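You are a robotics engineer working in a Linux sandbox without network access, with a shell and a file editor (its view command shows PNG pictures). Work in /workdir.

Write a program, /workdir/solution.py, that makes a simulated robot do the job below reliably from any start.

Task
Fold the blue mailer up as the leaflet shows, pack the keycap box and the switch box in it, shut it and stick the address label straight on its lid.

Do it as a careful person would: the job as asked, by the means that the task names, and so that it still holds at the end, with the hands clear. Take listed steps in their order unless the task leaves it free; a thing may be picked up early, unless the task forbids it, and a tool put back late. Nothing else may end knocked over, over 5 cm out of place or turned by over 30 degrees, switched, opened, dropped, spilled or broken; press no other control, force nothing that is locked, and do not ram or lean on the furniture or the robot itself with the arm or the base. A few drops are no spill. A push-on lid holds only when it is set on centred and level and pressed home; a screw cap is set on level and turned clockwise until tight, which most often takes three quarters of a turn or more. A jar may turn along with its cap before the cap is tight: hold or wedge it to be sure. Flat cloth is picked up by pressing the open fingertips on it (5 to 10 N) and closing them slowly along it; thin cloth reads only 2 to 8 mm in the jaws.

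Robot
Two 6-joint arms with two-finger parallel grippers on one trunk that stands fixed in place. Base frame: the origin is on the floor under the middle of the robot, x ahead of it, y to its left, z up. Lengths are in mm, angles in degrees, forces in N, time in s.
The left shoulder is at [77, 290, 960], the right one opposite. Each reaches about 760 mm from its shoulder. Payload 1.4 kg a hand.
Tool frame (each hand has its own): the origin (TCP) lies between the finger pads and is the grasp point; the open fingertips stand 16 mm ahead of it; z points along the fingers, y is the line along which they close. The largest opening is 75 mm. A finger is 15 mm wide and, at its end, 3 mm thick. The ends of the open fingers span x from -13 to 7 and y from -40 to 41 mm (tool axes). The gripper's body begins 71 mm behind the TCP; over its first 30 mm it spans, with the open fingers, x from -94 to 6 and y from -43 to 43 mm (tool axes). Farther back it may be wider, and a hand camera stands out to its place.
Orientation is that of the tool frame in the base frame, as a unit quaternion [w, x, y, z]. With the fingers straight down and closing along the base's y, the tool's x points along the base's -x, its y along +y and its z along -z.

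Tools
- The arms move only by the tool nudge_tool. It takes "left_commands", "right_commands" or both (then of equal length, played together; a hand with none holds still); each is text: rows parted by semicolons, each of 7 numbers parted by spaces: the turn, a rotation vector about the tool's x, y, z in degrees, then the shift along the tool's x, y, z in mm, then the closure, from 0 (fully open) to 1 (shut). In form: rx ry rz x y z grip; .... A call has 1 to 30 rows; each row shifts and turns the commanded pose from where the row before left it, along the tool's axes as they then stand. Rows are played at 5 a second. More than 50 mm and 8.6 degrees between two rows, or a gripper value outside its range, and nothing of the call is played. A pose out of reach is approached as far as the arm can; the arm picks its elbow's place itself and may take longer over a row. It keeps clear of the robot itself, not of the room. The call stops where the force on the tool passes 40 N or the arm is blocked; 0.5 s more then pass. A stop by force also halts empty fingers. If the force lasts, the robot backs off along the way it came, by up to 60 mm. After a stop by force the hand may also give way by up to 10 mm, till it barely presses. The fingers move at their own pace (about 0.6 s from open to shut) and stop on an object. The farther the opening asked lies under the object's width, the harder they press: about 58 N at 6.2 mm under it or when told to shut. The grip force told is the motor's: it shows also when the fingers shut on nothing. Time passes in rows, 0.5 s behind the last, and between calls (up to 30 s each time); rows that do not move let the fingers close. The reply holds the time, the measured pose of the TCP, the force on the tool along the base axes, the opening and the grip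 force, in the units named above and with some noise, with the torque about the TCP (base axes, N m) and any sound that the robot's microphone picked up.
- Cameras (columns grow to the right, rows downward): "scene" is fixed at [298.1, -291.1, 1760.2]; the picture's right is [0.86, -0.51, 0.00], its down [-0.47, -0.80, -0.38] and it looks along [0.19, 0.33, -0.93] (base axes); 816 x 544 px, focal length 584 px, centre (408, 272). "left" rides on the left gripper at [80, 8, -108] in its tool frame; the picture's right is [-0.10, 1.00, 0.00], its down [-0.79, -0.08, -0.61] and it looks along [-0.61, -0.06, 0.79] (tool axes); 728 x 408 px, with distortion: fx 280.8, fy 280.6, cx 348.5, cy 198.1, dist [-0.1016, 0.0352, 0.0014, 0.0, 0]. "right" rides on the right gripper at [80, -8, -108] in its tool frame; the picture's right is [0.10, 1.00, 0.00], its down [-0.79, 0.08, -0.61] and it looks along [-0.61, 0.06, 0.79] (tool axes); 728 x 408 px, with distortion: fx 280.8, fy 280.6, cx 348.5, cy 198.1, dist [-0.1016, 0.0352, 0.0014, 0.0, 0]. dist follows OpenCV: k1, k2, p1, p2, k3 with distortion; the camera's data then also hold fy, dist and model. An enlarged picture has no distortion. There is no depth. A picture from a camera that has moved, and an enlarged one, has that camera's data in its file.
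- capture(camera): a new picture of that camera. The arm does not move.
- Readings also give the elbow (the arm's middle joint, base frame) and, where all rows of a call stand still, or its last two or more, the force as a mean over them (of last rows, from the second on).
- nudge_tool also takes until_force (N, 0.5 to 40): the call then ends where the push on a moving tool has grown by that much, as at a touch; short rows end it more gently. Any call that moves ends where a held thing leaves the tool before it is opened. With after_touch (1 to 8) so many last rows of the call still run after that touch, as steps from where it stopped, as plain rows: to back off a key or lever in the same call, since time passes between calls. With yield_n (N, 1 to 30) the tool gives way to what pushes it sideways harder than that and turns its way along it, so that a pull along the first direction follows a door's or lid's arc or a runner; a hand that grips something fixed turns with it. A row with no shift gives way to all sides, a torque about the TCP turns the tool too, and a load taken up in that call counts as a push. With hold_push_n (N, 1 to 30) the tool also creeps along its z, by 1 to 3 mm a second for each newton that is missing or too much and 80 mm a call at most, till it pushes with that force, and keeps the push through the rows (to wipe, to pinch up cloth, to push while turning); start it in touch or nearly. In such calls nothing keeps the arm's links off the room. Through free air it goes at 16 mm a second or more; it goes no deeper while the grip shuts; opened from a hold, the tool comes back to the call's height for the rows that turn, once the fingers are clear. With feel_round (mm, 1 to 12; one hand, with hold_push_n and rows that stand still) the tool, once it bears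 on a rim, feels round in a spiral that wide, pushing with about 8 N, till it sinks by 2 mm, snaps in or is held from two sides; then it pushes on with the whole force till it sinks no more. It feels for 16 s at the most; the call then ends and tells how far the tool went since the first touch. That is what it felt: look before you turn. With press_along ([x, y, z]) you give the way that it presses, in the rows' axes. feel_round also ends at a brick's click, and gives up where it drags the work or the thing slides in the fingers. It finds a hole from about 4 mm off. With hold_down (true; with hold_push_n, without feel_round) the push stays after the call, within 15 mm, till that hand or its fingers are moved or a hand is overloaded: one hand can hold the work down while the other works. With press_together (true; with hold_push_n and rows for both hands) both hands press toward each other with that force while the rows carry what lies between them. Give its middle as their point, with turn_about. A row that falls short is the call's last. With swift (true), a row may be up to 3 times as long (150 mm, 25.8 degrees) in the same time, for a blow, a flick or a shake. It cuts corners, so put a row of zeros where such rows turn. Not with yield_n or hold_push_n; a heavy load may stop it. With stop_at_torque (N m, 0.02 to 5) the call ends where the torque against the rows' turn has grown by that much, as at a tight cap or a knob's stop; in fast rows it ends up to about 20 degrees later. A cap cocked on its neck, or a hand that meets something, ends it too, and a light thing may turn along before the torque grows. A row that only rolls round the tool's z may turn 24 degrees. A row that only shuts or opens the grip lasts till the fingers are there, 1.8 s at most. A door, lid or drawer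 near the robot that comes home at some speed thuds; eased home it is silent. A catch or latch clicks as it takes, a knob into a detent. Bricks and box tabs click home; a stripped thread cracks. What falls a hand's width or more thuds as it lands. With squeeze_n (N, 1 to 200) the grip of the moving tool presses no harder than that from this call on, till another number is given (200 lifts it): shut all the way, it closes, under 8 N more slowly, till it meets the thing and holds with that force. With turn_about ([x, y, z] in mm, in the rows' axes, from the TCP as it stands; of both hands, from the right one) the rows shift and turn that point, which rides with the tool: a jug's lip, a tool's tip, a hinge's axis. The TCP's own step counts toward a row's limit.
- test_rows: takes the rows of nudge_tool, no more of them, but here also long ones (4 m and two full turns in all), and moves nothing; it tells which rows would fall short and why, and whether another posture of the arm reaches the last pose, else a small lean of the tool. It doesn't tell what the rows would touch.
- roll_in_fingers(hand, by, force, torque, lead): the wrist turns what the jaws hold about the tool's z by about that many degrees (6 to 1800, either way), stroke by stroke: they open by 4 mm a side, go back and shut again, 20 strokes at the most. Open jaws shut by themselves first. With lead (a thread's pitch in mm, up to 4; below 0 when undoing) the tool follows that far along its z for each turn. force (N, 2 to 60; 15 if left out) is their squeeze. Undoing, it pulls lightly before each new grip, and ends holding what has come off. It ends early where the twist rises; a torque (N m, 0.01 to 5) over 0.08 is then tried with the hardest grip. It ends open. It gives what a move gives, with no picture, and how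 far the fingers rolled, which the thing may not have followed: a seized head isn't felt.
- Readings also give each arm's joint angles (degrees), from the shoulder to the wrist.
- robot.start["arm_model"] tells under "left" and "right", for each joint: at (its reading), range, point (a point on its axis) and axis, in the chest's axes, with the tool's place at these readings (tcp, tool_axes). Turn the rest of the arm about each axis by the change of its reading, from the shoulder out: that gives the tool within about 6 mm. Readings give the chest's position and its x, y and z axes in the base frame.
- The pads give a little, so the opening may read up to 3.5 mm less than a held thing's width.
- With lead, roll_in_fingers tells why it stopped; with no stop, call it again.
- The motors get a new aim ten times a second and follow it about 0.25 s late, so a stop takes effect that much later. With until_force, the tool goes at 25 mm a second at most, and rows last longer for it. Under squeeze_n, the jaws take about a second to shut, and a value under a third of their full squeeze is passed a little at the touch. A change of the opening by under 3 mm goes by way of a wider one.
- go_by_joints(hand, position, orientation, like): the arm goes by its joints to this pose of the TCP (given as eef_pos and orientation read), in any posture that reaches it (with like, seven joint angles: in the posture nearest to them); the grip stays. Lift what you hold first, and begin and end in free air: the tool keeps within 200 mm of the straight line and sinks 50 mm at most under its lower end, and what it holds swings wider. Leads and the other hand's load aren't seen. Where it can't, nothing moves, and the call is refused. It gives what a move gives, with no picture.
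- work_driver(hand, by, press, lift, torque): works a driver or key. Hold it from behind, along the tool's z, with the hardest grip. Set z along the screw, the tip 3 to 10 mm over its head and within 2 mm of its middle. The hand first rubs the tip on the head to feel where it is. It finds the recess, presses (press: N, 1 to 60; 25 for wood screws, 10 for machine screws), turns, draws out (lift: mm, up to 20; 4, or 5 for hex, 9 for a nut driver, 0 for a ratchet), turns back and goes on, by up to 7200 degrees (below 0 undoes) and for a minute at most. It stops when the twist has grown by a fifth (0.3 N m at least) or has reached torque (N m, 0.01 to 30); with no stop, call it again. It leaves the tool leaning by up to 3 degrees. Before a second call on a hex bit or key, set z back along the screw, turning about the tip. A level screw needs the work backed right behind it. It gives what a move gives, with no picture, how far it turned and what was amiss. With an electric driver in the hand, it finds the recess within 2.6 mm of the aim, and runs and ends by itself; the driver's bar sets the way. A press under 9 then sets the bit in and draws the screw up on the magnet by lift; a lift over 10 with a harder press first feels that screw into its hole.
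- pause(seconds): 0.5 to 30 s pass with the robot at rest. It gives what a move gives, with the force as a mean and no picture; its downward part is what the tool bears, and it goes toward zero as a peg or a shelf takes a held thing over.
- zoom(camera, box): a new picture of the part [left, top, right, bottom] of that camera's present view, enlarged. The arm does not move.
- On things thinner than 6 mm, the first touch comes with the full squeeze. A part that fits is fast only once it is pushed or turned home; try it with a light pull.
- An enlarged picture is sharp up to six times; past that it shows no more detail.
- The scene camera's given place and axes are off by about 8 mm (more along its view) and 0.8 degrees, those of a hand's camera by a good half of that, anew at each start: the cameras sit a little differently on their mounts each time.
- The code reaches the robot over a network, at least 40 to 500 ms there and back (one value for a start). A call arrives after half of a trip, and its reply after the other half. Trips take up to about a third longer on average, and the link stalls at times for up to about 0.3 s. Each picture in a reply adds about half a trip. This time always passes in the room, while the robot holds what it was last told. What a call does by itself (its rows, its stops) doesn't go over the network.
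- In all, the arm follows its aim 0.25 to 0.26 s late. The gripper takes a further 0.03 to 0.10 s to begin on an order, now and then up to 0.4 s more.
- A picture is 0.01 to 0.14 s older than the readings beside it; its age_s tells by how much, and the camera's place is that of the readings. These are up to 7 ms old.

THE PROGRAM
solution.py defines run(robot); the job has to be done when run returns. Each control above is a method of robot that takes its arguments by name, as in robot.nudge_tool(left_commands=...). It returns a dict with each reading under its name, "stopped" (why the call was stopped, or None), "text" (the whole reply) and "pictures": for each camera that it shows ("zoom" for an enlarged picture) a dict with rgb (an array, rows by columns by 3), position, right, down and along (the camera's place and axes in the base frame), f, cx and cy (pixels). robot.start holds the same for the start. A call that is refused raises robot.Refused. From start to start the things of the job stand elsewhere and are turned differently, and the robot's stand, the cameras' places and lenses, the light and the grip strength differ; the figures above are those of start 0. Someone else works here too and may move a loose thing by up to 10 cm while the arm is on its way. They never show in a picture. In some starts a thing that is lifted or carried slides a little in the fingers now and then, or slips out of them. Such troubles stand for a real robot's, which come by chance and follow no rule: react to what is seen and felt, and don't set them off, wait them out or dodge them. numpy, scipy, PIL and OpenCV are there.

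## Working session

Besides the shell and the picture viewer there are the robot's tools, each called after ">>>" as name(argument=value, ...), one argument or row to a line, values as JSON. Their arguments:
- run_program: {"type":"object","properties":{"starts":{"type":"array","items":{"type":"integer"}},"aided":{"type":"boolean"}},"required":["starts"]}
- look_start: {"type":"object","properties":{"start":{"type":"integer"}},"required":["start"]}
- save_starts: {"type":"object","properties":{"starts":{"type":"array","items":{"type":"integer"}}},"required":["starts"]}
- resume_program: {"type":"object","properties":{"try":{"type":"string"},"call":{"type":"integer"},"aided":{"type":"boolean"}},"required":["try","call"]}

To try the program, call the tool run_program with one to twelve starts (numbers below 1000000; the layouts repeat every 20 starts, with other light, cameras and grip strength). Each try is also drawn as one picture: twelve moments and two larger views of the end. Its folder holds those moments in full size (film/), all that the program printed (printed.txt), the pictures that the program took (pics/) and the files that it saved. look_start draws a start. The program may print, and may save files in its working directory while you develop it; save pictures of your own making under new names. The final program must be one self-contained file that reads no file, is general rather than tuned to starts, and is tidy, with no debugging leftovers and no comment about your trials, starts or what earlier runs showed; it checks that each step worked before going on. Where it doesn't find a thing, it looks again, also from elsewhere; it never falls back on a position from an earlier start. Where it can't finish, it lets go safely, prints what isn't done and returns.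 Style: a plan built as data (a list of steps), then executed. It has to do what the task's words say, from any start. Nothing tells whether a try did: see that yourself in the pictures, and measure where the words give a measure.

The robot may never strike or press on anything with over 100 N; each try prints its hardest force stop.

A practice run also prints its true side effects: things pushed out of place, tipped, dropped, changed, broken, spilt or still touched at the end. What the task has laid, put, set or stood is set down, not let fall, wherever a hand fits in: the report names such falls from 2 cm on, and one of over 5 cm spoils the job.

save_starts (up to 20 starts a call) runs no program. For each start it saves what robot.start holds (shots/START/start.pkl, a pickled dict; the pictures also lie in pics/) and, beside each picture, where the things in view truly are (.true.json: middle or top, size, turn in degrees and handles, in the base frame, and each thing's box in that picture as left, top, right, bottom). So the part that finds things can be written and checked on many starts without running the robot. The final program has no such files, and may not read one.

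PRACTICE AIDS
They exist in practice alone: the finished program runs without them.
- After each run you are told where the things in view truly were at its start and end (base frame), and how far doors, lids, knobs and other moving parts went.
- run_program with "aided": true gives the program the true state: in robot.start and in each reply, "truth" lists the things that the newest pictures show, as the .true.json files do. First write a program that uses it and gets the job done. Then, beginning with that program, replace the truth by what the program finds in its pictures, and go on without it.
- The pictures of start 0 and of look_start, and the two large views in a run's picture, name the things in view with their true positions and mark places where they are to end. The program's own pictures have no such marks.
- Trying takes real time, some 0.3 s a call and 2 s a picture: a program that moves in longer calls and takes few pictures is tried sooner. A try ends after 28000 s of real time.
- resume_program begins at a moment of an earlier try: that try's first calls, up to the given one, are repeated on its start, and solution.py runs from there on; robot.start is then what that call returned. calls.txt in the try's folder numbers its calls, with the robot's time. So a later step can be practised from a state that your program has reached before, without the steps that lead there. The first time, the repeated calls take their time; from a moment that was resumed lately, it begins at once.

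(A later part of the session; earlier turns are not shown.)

```bash
cd /workdir && wc src/* && cat mk && cat tmp/dev.py && cat tmp/full.py && cat tmp/r.py
```

```text
     1     10     89 src/ORDER
   141    853   6348 src/belief.py
   315   1863  16407 src/bench.py
   134    800   6129 src/find.py
   714   3864  36525 src/job.py
   121    677   4426 src/kin.py
    87    527   4021 src/model.py
   217   1242  10659 src/motion.py
   170   1168   8787 src/room.py
   255   1778  11837 src/strokes.py
   204   1305   9738 src/vision.py
  2359  14087 114966 total
#!/bin/bash
cd /workdir; (for f in $(cat src/ORDER); do cat src/$f; done; cat tmp/dev.py "$@") > solution.py; python3 -m py_compile solution.py; date

# ---- development helpers
import pickle,time,os,sys,traceback
np.set_printoptions(suppress=True,linewidth=200,precision=1)
cv2.setNumThreads(1)
_out=open('log.txt','w');L,R='left','right'
def say(*a): print(*a,file=_out,flush=True)
SHORT={'front wall':'front','back wall':'back','lid':'lid','tuck flap':'tuck'}
for _s in SIGN:
    for _a,_b in [('front ear','front ear'),('back ear','back ear'),('lid wing','wing'),('outer wall','outer'),('wall top','top'),('inner wall','inner')]: SHORT[f'{_s} {_a}']=f'{_s} {_b}'
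def abbr(n): return ''.join(w[0] for w in n.split()).upper() if ' ' in n else n
class Spy:
    def __init__(self,robot,n=0):
        self.r=robot;self.n=n;self.start=self.reply=robot.start;self.Refused=robot.Refused;self.t=0;self.fresh={}
    def __getattr__(self,k):
        f=getattr(self.r,k)
        def g(**kw):
            self.n+=1
            r=self.reply=f(**kw);self.t=r.get('t',self.t)
            if r.get('pictures'): self.fresh={t['name']:t for t in r.get('truth',[])}
            odd=[l for l in r['text'].splitlines() if k in('nudge_tool','go_by_joints','pause') and not l.startswith(('t:','left_','right_','chest','left joints allow','right joints allow','stops so far'))]
            if odd: say('   !',self.n,odd)
            return r
        return g
    def angles(self):
        A={SHORT[n[12:]]:t['now'] for n,t in self.fresh.items() if n[12:] in SHORT};m=self.fresh.get('blue mailer')
        for n,t in self.fresh.items():
            if n.endswith(' ear') and m and n.split()[3] not in A:
                s,w=n.split()[2:4];v=rot((0,0,-m['yaw']))@t['axis']*SIGN[s]*(1 if w=='back' else -1);A[w]=np.degrees(np.arctan2(v[2],v[1]*(1 if w=='back' else -1)))
        return A
def ints(v): return ','.join(f'{x:.0f}' for x in v)
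def cmp(b,label=''):
    m=b.robot.fresh.get('blue mailer');A=b.robot.angles();B=b.belief;last=b.__dict__.setdefault('shown',{})
    e=f"err {ints(B.get('mailer')-(*m['centre'][:2],m['yaw']))}"+(f" TILT {m['tilt']}" if m['tilt']>1 else '') if m else ''
    show=[k for k,v in B.angles().items() if abs(v-last.get(k,0))>2.5 or abs(A.get(k,v)-v)>3.5]
    say(' ',b.robot.n,label,ints(B.get('mailer')),e,' '.join(f'{abbr(k)}={b.angle(k):.0f}'+(f'/{A[k]:.0f}' if k in A else '') for k in show));last.update({k:b.angle(k) for k in show})
def hpeek(b,side,label='',w=80):
    b.picture(side,apply(b.tool(side),[(x,y,z) for x,z in((25,30),(-15,-15)) for y in(-w,w)]));cmp(b,f'hpeek {label} w={b.arms[side].opening}')
def peek(b,label=''): b.picture('scene',b.card(),40);cmp(b,f'peek {label}')
def where(b,side,label=''):
    a=b.arms[side];M=inv(a.frame)
    say('    ',side,label,'aim',ints(apply(M@a.aim.T,TIP)),'is',ints(apply(M@b.tool(side),TIP)),'lag',inverse(side,a.told)[0]-a.q,'w',a.opening,'F',ints(b.robot.reply.get(side+'_wrist_force',[])))
CLS={k:globals()[k] for k in('Block','Clutter','Job','Arm','Aim','Belief','View','Fit')}
def dump(o):
    if type(o).__name__ in CLS: return ('@',type(o).__name__,{k:dump(v) for k,v in o.__dict__.items() if k not in('robot','rgb','open')})
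    if isinstance(o,dict): return {k:dump(v) for k,v in o.items()}
    if isinstance(o,list): return [dump(v) for v in o]
    return o.astype(np.float32) if isinstance(o,np.ndarray) and o.size>20000 else o
def undump(o):
    if isinstance(o,tuple) and len(o)==3 and isinstance(o[0],str) and o[0]=='@':
        c=CLS[o[1]];x=c.__new__(c);x.__dict__.update({k:undump(v) for k,v in o[2].items()});return x
    if isinstance(o,dict): return {k:undump(v) for k,v in o.items()}
    if isinstance(o,list): return [undump(v) for v in o]
    return o
import gzip
def save(b,name):
    with gzip.open(f'ck_{name}.pkl','wb',1) as f: pickle.dump((b.robot.n,dump(b)),f)
    r=b.robot.reply
    open(f'ck_{name}.key','w').write(repr([float(b.robot.t),*[float(v) for a in b.arms.values() for v in a.q]]))
def auto(robot):
    import glob
    r=robot.start
    if 'left_eef_pos' not in r: r=robot.pause(seconds=0.5);extra=1
    else: extra=0
    q=np.concatenate([inverse(s,read_pose(r,s))[0] for s in SIGN])
    d,k=min((round(np.abs(np.array(eval(open(k).read()))[1:]-q).max(),1),k) for k in glob.glob('/workdir/runs/*/ck_*.key') if not FROM or int(k.split('ck_')[1][:-4]) in FROM)
    run,name=k.split('/')[-2],int(k.split('ck_')[1][:-4]);b=load(robot,run,name);b.robot.n+=extra;b.robot.t=r['t']
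    if d>0.3: say('BAD MATCH',d,k)
    return b,name
FROM=()
def load(robot,run,name):
    Arm.unsure=False;Bench.least_room=LEAST_ROOM;Job.cramped=False;Belief.locked=set()
    n,d=pickle.load(gzip.open(f'/workdir/runs/{run}/ck_{name}.pkl'));b=undump(d);b.robot=Spy(robot,n);b.doubts=[{}];return b
_pics=open('looks.pkl','wb')
def _wrap():
    look,picture,pinch,best=Bench.look,Body.picture,Bench.pinch,Bench.best_site
    def look2(b,name,*a,**k):
        r=look(b,name,*a,**k);f=b.belief.fit;cmp(b,f"{name[0]}{'' if r else ' UNSEEN'} {f.found}-{f.clashes}");return r
    def picture2(b,*a,**k):
        v=picture(b,*a,**k);pickle.dump(dict(n=b.robot.n,view=dump(v),gain=b.gains[v.name],open=cv2.imencode('.png',v.open)[1],belief=dump(b.belief),truth=b.robot.fresh,tools={s:b.tool(s) for s in SIGN}),_pics);_pics.flush();return v
    def pinch2(b,side,*a):
        w=pinch(b,side,*a)
        if PINCH: where(b,side,f'pinch {b.robot.n}')
        return w
    def best2(b,*a,**k):
        r=best(b,*a,**k)
        if r and sys._getframe(2).f_code.co_name=='carry' or r and r[1]<-3 and sys._getframe(2).f_code.co_name=='bring': say('   site',ints(r[0]),round(r[1]))
        return r
    Bench.look,Body.picture,Bench.pinch,Bench.best_site=look2,picture2,pinch2,best2
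    ch=Job.choose
    def ch2(b,*a,**k): r=ch(b,*a,**k);say('   chose',str(r).replace(' ','').replace('np.float64',''));return r
    Job.choose=ch2
_wrap();PINCH=1
def steps(b,first=0,last=99,tries=1):
    for i,(name,f,args) in list(enumerate(PLAN))[first:last+1]:
        say(f'## {i} {name} call {b.robot.n} t {b.robot.t} cpu {time.process_time():.0f}')
        if i>2: save(b,i)
        if b.robot.t>TMAX: say('TIME');return
        for k in range(tries):
            try:
                if k: b.recover()
                f(b,*args);b.doubts=[{}];b.least_room=LEAST_ROOM;break
            except Exception as e: b.cramped=isinstance(e,NoRoom);say('TROUBLE',i,repr(e),[f'{x.name}:{x.line[:40]}' for x in traceback.extract_tb(e.__traceback__)[1:4]])
        else: peek(b,'failed');return
    say(f'## {i+1} DONE call {b.robot.n} t {b.robot.t} cpu {time.process_time():.0f}');save(b,i+1);return 'ok'
def trace(b,side,l,*names):
    b.picture(side);m=b.robot.fresh.get('blue mailer',dict(centre=[0]*3,yaw=0,tilt=0));a=b.arms[side];M=inv(a.frame);w=a.opening;A=b.robot.angles()
    say('  ',b.robot.n,l,'aim',ints(apply(M@a.aim.T,TIP)),'is',ints(apply(M@b.tool(side),TIP)),'w',w,*[f'{abbr(n)}={A.get(n,-99):.0f}' for n in names],ints(m['centre']),m['yaw'],m['tilt'])
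def stepwise(test,*names):
    st=Bench.stroke
    def st2(b,side,aims,speed=80.):
        if test(side,aims,speed):
            for i,a in enumerate(aims): st(b,side,[a],speed);trace(b,side,i,*names)
        else: st(b,side,aims,speed)
    Bench.stroke=st2
def _wrap2():
    reset=Body.reset
    def r2(b,side,T):
        a=b.arms[side]
        if b.robot.n>3: say('   RESET',b.robot.n,side,inverse(side,a.told)[0]-a.q)
        reset(b,side,T)
    Body.reset=r2
_wrap2()
def relock(b):
    b.belief.locked=set()
    for s in SIGN:
        for c,a in zip([f'{s} {p}' for p in('outer','top','inner','front ear','back ear')]+['back'],(89.6,83,96,89.5,89.5,90.5)): b.belief.lock(c,a)
def stepwise2(test,*names,cam=lambda side:OTHER[side]):
    st=Bench.stroke
    def st2(b,side,aims,speed=80.):
        if test(side,aims,speed):
            for i,a in enumerate(aims):
                st(b,side,[a],speed);c=cam(side)
                b.picture(c,b.card(),40) if c=='scene' else b.picture(c)
                m=b.robot.fresh.get('blue mailer',dict(centre=[0]*3,yaw=0,tilt=0));arm=b.arms[side];M=inv(arm.frame);A=b.robot.angles()
                say('  ',b.robot.n,i,'aim',ints(apply(M@arm.aim.T,TIP)),'is',ints(apply(M@b.tool(side),TIP)),'w',arm.opening,*[f'{abbr(n)}={A.get(n,-99):.0f}' for n in names],ints(m['centre']),m['yaw'],m['tilt'])
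        else: st(b,side,aims,speed)
    Bench.stroke=st2
TMAX=1150
def lab(b,l=''):
    F=b.robot.fresh;t=F.get('address label');m=F.get('blue mailer')
    if t: say('     label',l,{k:v for k,v in t.items() if k in('centre','yaw','tilt')},*(['rel',ints(rot((0,0,-m['yaw']))@np.subtract(t['centre'],m['centre'])),t['yaw']-m['yaw']] if m else []),{abbr(k):round(v) for k,v in b.robot.angles().items() if k in('lid','front','tuck')})
def run(robot):
    b=Job(Spy(robot))
    if steps(b,0,99,3): lab(b)
def nip2(side, flap, x, tilt, lean, opening=0.0, force=13.0):
    inward, behind = {"front": (1, 14), "tuck": (-1, 18)}[flap]
    point = (x, PANELS[flap][1][1] + inward * behind, 1.5+3*sin(lean))
    return hand(side, point, (90, inward * tilt, lean), opening or 66, inward).but(opening=opening, force=-force * Z)
def run(robot):
    global PINCH
    PINCH=0
    b=Job(Spy(robot));steps(b,0,3,1)
    flap='front'
    def work(tilt, x, side):
        return [(side, nip_landing(side, flap, x)[::3] + [nip(side, flap, x, tilt)], None)]
    tilt, x, side = b.choose(work, (22,18), (25, -25), SIGN)
    b.bring(work(tilt, x, side));b.approach(side, nip_landing(side, flap, x))
    for mode,lean,s0 in [('K',0,7),('K',12,7),('K',0,8),('K',12,8),('K',0,6),('K',-8,7),('F',0,20),('F',12,20),('F',0,9),('F',12,9)]:
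      try:
        slant=-2;down=nip2(side,flap,x,slant,lean,75);landing=[down.but(z * Z) for z in (55, 6, 1)] + [down, down]
        b.arms[side].frame=b.belief.mailer();b.stroke(side,landing,100);out=[]
        def go(T,sq):
            w=b.pinch(side,[nip2(side,flap,x,t,lean) for t in T],sq);r=b.robot.reply;F=r[side+'_wrist_force'][2];g=r[side+'_grip_force'];out.append(f"{w:.1f}g{g:.0f}");return w,g
        for k in range(3):
            w,g=go([slant]*2,s0 if mode=='K' else 7)
            if g>4: break
        out.append('|')
        if mode=='K':
            for j,t in enumerate((1,4,7,10,12)):
                w,g=go([t],s0+.2*(j+1))
                if w<50: break
        else: t=12;go([t],s0)
        b.picture(side);out.append(f"-> {b.robot.angles().get(flap,-9):.0f}")
        b.stroke(side,[nip2(side,flap,x,t,lean).but(3*Z,min(w+10,75)),nip2(side,flap,x,t,lean).but(15*Z,75),landing[0]],150)
      except Trouble as e: say('RES T',e);b.withdraw(side);b.reach(side,landing)
      b.belief.loosen('mailer',(5,5,2));b.look(side)
      say('RES',side[0],mode,lean,s0,*out,'rest',round(b.robot.angles().get(flap,-9),1))
```

```bash
cd /workdir && cat src/strokes.py
```

```text
# ---------------------------------------------------------------- strokes, in the frame of the thing worked on
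# They are written for the right hand and the mailer's right half; hand() mirrors them for the left ones.

LABEL_PLACE = (20.0, 2.0)
LID_TOP = 58.0
LID_LEANS = (57, -48)
TUCK_LEANS = (57, -48, 30, -20)
PIN_STANCES = ((110, 0, 40), (90, 15, 40), (130, 10, 35))


def mirrored(side, v):
    return np.multiply(v, (-SIGN[side], 1, 1))


def hand(side, point, stance, opening=0.0, finger=0, force=(0, 0, 0)):
    """The aim that puts a fingertip (+1, -1, or 0 for the middle between them) on a point.

    stance: where the camera points (0 to the front, 90 outward), the tilt toward finger +1, the lean toward the camera.
    """
    azimuth, tilt, lean = stance
    camera, across, up = np.array([[sin(azimuth), -cos(azimuth), 0], [cos(azimuth), sin(azimuth), 0], [0, 0, 1]])
    tilted, closing = up * cos(tilt) + across * sin(tilt), across * cos(tilt) - up * sin(tilt)
    x, z = mirrored(side, [camera * cos(lean) - tilted * sin(lean), -tilted * cos(lean) - camera * sin(lean)])
    R = np.c_[x, np.cross(z, x), z]
    return Aim(pose(R, mirrored(side, point - closing * finger * opening / 2) - R @ TIP), opening, mirrored(side, force))


def from_side(side, point, tilt, lean, opening=0.0, finger=0):
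    """An aim with the hand leaning out to its side. Its camera is below the fingers or, with a lean below 0, above them."""
    s = np.sign(lean)
    return hand(side, point, (90 * s, tilt * s, lean), opening, finger * s)


def on(panel, u, v, angles, off=0.0):
    """Where a point of the flat blank comes to lie; off is its distance from the panel's middle, toward the outer face."""
    return apply(panel_poses(angles)[panel], (u, v, -off))


class Hold:
    """A way to hold the mailer: the hand comes to an aim from an offset, and presses with a force or else grips.

    bends: the angles that the grip gives to creases.
    """

    def __init__(self, side, aim, outside, force=0.0, brace=0.0, bends=()):
        self.side, self.aim, self.outside, self.force, self.bends = side, aim, mirrored(side, outside), force, dict(bends)
        self.way = [aim.but(self.outside), aim.but(force=(0, -brace, -force))]


def floor_hold(side):
    return Hold(side, hand(side, (10, 5, 1.5), (90, 0, 0), 70), (0, 0, 62), 6)


def braced_hold(side, stance):
    return Hold(side, hand(side, (60, 22, 2.5), stance), (0, 0, 50), 13, 3)


def flap_hold(side, stance):
    return Hold(side, hand(side, (122, -6, 2.5), stance), (0, 0, 50), 12)


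def wall_hold(side):
    return Hold(side, wall_grip(side, 86, 40), (25, -8, 50), bends={"front": 86})


def lid_hold(side, lean, angles):
    return Hold(side, lid_grip(side, lean, angles["back"], angles["lid"], 40), (75, 5, 30))


def tuck_hold(side, angles):
    upright = 90 - angles["back"] - angles["lid"]
    tilt = np.clip(upright - angles["tuck"], -35, 0)
    return Hold(side, hand(side, on("tuck", -25, 213, angles), (90, tilt, 3), 60), 62 * np.array([0, sin(tilt), cos(tilt)]),
                bends={"tuck": upright - tilt})


def tuck_end_hold(side, lean, angles):
    slope = angles["lid"] + angles["tuck"]
    return Hold(side, tuck_grip(side, lean, angles["lid"], angles["tuck"], 36), (50, -20 * sin(slope), 20 * cos(slope)))


def top_hold(side, x=0.0, y=2.0, opening=70.0, force=8.0):
    return Hold(side, hand(side, mirrored(side, (x, y, LID_TOP - 1)), (0, 0, 10), opening), (0, 0, 28), force)


def nip(side, flap, x, tilt, opening=0.0, force=13.0):
    """One fingertip presses on the card behind a flap's crease, the other is beyond its edge; the hand tilts about the first."""
    inward, behind = {"front": (1, 12), "tuck": (-1, 14)}[flap]
    point = (x, PANELS[flap][1][1] + inward * behind, 1.5)
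    return hand(side, point, (90, inward * tilt, 0), opening or 64, inward).but(opening=opening, force=-force * Z)


def nip_landing(side, flap, x, slant=-3.0):
    down = nip(side, flap, x, slant, JAWS)
    return [down.but(z * Z) for z in (55, 6, 1)] + [down, down]


def nip_levering(side, flap, x, slant, tilt):
    return [nip(side, flap, x, t) for t in [slant] + list(np.arange(slant, tilt, 2.0)) + [tilt] * 4]


def front_push(side, lean, now):
    """One finger comes down before the front wall's raised edge and pushes it up and over."""
    def at_edge(angle, force=(0, 0, 0), gap=0.0, up=0.0):
        height = 56.6 * sin(angle) - min(56.6 * sin(now), 14)
        return hand(side, (-22, -50.5 - 56.6 * cos(angle) - gap, height + 5 * sin(lean) + up), (90, -9, lean), JAWS, -1, force)

    way = [at_edge(now, gap=10, up=45), at_edge(now, gap=10)] + [at_edge(now, (0, 3.5, 0))] * 2
    way += [at_edge(angle, (0, 4, 0.5)) for angle in np.linspace(now, max(now, 60), 4)]
    return way + [hand(side, on("front", -22, -94 - 5 * sin(lean), {"front": angle}, 1.5), (90, tilt, lean), opening, -1, (0, *force))
                  for angle, tilt, opening, force in ((80, -9, 50, (3.6, 1)), (95, -9, 36, (3.7, 0)), (115, -15, 24, (3.5, -1.3)),
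                                                      (135, -21, 24, (3.2, -2.5)), (155, -24, 24, (3.5, -4)))]


def lid_arc(side, lean):
    """The jaws hold the tuck flap's foot and lead it round the back wall's crease, pulling the lid straight."""
    way = []
    for angle, tilt, pull in ((0, 18, 0), (10, 18, 0), (25, 18, 0), (45, 18, 0), (60, 18, 0.5), (75, 18, 0.5), (92, 18, 0.5),
                              (105, 18, 1), (120, 28, 1), (130, 33, 1.2), (140, 37, 1.5), (150, 40, 1.5)):
        outward, onward = np.array([[0, cos(angle), sin(angle)], [0, -sin(angle), cos(angle)]])
        point = (-25, 50.5 - 8 * sin(tilt), 8 * cos(tilt)) + 154.2 * outward
        way.append(hand(side, point, (90, -tilt, lean), force=(pull * outward + onward) * (angle > 0)))
    return way


def wall_grip(side, front, opening=0.0):
    return hand(side, on("front", 42, -80.5, {"front": front}), (90, front - 90, 30), opening)


def lid_grip(side, lean, back, lid=0.0, opening=0.0):
    return from_side(side, on("lid", 56, 160, {"back": back, "lid": lid}), 90 - back - lid, lean, opening)


def tuck_grip(side, lean, lid, tuck, opening=0.0):
    return from_side(side, on("tuck", 48, 229, {"back": 90, "lid": lid, "tuck": tuck}), -lid - tuck, lean, opening)


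def side_grip(side, height, opening=0.0, force=0.0):
    return hand(side, (76.5, 16, height), (0, 0, 47), opening, 0, (0, 0, -force))


def side_lifted(side):
    """The pose of the mailer that lifts the flap on one side."""
    return pose(p=(0, 0, 3)) @ hinge((80.25 * SIGN[side], 0, 0), (0, SIGN[side], 0), 10)


def ear_sweep(side, wall, angle):
    """A fingertip's way round an ear's crease, from outside."""
    ear, way = f"right {wall} ear", []
    for turn in (-25, 0, 25, 50, 75, 100, 125, 158):
        share = max(turn, 0) / 158
        if wall == "back":
            v, angles, stance = 65, {wall: np.interp(turn, (0, 25, 125, 158), (angle, 82, 78, 66))}, (0, 48 + 10 * share, 30 + 5 * share)
        else:
            v, angles, stance = -65, {wall: angle}, (0, 48 + 4 * share, 20 - 8 * share)
        point, inward = (on(ear, 109, v, {**angles, ear: turn}, off) for off in (4, 3))
        way.append(hand(side, point, stance, force=1.2 * (turn > 0) * (inward - point)))
    return [way[0].but(mirrored(side, (35, 0, 30)))] + way


def under_flap(side):
    return [hand(side, apply(side_lifted("right"), (x, -5, z)), (0, 52, 20)) for x, z in ((222, -8), (215, -27), (178, -24), (178, -10))]


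def flap_roll(side, bent=False):
    """One fingertip leads the flap up, over the ears and down inside, while the other comes to back the outer wall.

    A flap that has been rolled before stands half up and is bent over already.
    """
    states = ((53, 95, 37, 54), (53, 100, 36, 50), (72, 100, 30, 47)) if bent else (
        (40, 0, 52, 0), (60, 0, 48, 0), (78, 0, 42, 0), (90, 0, 40, 10), (90, 25, 36, 30), (90, 50, 32, 42), (90, 75, 28, None))
    way = []
    for outer, over, tilt, span in states + ((90, 100, 24, None), (90, 125, 18, None), (90, 150, 10, None), (90, 170, 3, None)):
        top = min(0.7 * over, 90)
        point = on("right inner", 179, -8, {"right outer": outer, "right top": top, "right inner": over - top}, 2.5)
        span = (82.5 - point[0]) / cos(tilt) if span is None else span
        way.append(hand(side, point, (0, tilt, 15 + outer / 4), span, -1))
    return way + [side_grip(side, 21, 22).but(mirrored(side, (-4, 0, -3)))]


def wing_sweep(side, lean, lid):
    way = [from_side(side, on("lid", u, 155, {"back": 90, "lid": lid}, -ahead), -lid, lean + 5, 48, -1)
           for u, ahead in ((102, -14), (102, 4), (97, 24), (84, 34), (67, 33), (52, 26), (45, 18))]
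    return [way[0].but(mirrored(side, (35, 0, 10)))] + way


def wing_grip(side, lean, lid):
    return from_side(side, on("lid", 44, 155, {"back": 90, "lid": lid}, 2), -lid, lean + 5, 9, 1)


def wing_exit(side, lean, lid):
    return [wing_grip(side, lean, lid).but(mirrored(side, shift), opening) for shift, opening in (((0, -9, 0), 34), ((20, -20, 0), 66), ((60, -20, 15), 66))]


def tuck_sweep(side, lid, now=0.0):
    way = [hand(side, on("tuck", 15, 241.7, {"back": 90, "lid": lid, "tuck": tuck}, 2.5), (90, 10 - lid + tuck / 5, 25), 56, -1,
                -2.0 * (tuck > now) * np.array([0, cos(lid + tuck), sin(lid + tuck)]))
           for tuck in [now - 22] + [angle for angle in (15, 45, 75, 100) if angle > now]]
    return [way[0].but(40 * Z)] + way + [over_tuck(side, lid, 120, 2)]


def on_lid(side, lid, tilt, opening, force=0.0):
    return hand(side, on("lid", 15, 167.7, {"back": 90, "lid": lid}, 1.5), (90, tilt, 25), opening, 1, (0, 0, -force))


def over_tuck(side, lid, tuck, force):
    """One fingertip on the lid and the other on the tuck flap, which they keep bent."""
    angles = {"tuck": tuck}
    return on_lid(side, lid, 90 - lid - tuck / 2, np.linalg.norm(on("tuck", 0, 241.7, angles, 1.5) - on("lid", 0, 167.7, angles, 1.5)), force)


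def lid_closing(side, now):
    return ([over_tuck(side, lid, 120, 3.5) for lid in (25, 38, 50, 60, 70) if lid > now + 5]
            + [on_lid(side, *state) for state in ((71, -20, 48, 3.5), (74, 0, 58, 3), (90, 10, 70, 3), (92, 10, 70, 6))])


def front_squaring(side):
    """One fingertip stays on the shut lid while the other pushes the front wall upright."""
    return [on_lid(side, 92, -20, opening, 6) for opening in (70, 40, 40)]


def box_press(side, stance, y):
    return Hold(side, hand(side, (0, y, 14.5), stance, 16), (0, 0, 35), 6)


def box_grip(side, lean, opening=0.0):
    return hand(side, (0, lean - 37, 6), (0, 0, lean), opening)


def box_lowering(side, lean, size, half):
    """The box comes in over the front wall, touches the upright lid, and goes down along it."""
    x, y = mirrored(half, 48 - np.divide(size, 2))[:2]
    place = box_grip(side, lean).but((x, y + 1, 2))
    return [place.but((0, -15, 80)), place.but((0, 4, 68)), place.but((0, 0, 52)), place.but((0, 0, 4)), place.but(force=(0, 0, -4))]


def label_grip(side, stance, y, z, opening=0.0):
    """The lower fingertip at a point under the label's middle line."""
    return hand(side, (0, y, z), stance, opening, -1)


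def label_scoop(side, stance):
    return [label_grip(side, stance, *state) for state in ((-50, 35, 40), (-54, -11, 40), (-25, -14, 40), (-25, 2, 26))]


def label_laying(side, lean):
    """The hanging label's far end touches the lid first; then the jaws swing down about it."""
    way = [label_grip(side, (90, -50, lean), LABEL[1] / 2 - 70 * cos(slope), LID_TOP + 1 + 70 * sin(slope)) for slope in np.linspace(45, 13, 4)]
    return [aim.but((*LABEL_PLACE, 0)) for aim in [way[0].but((0, 0, 25))] + way]


def label_hold(side, stance):
    return Hold(side, hand(side, (5, 12, LID_TOP - 0.5), stance, 22).but((*LABEL_PLACE, 0)), (10, 0, 30), 5)
```

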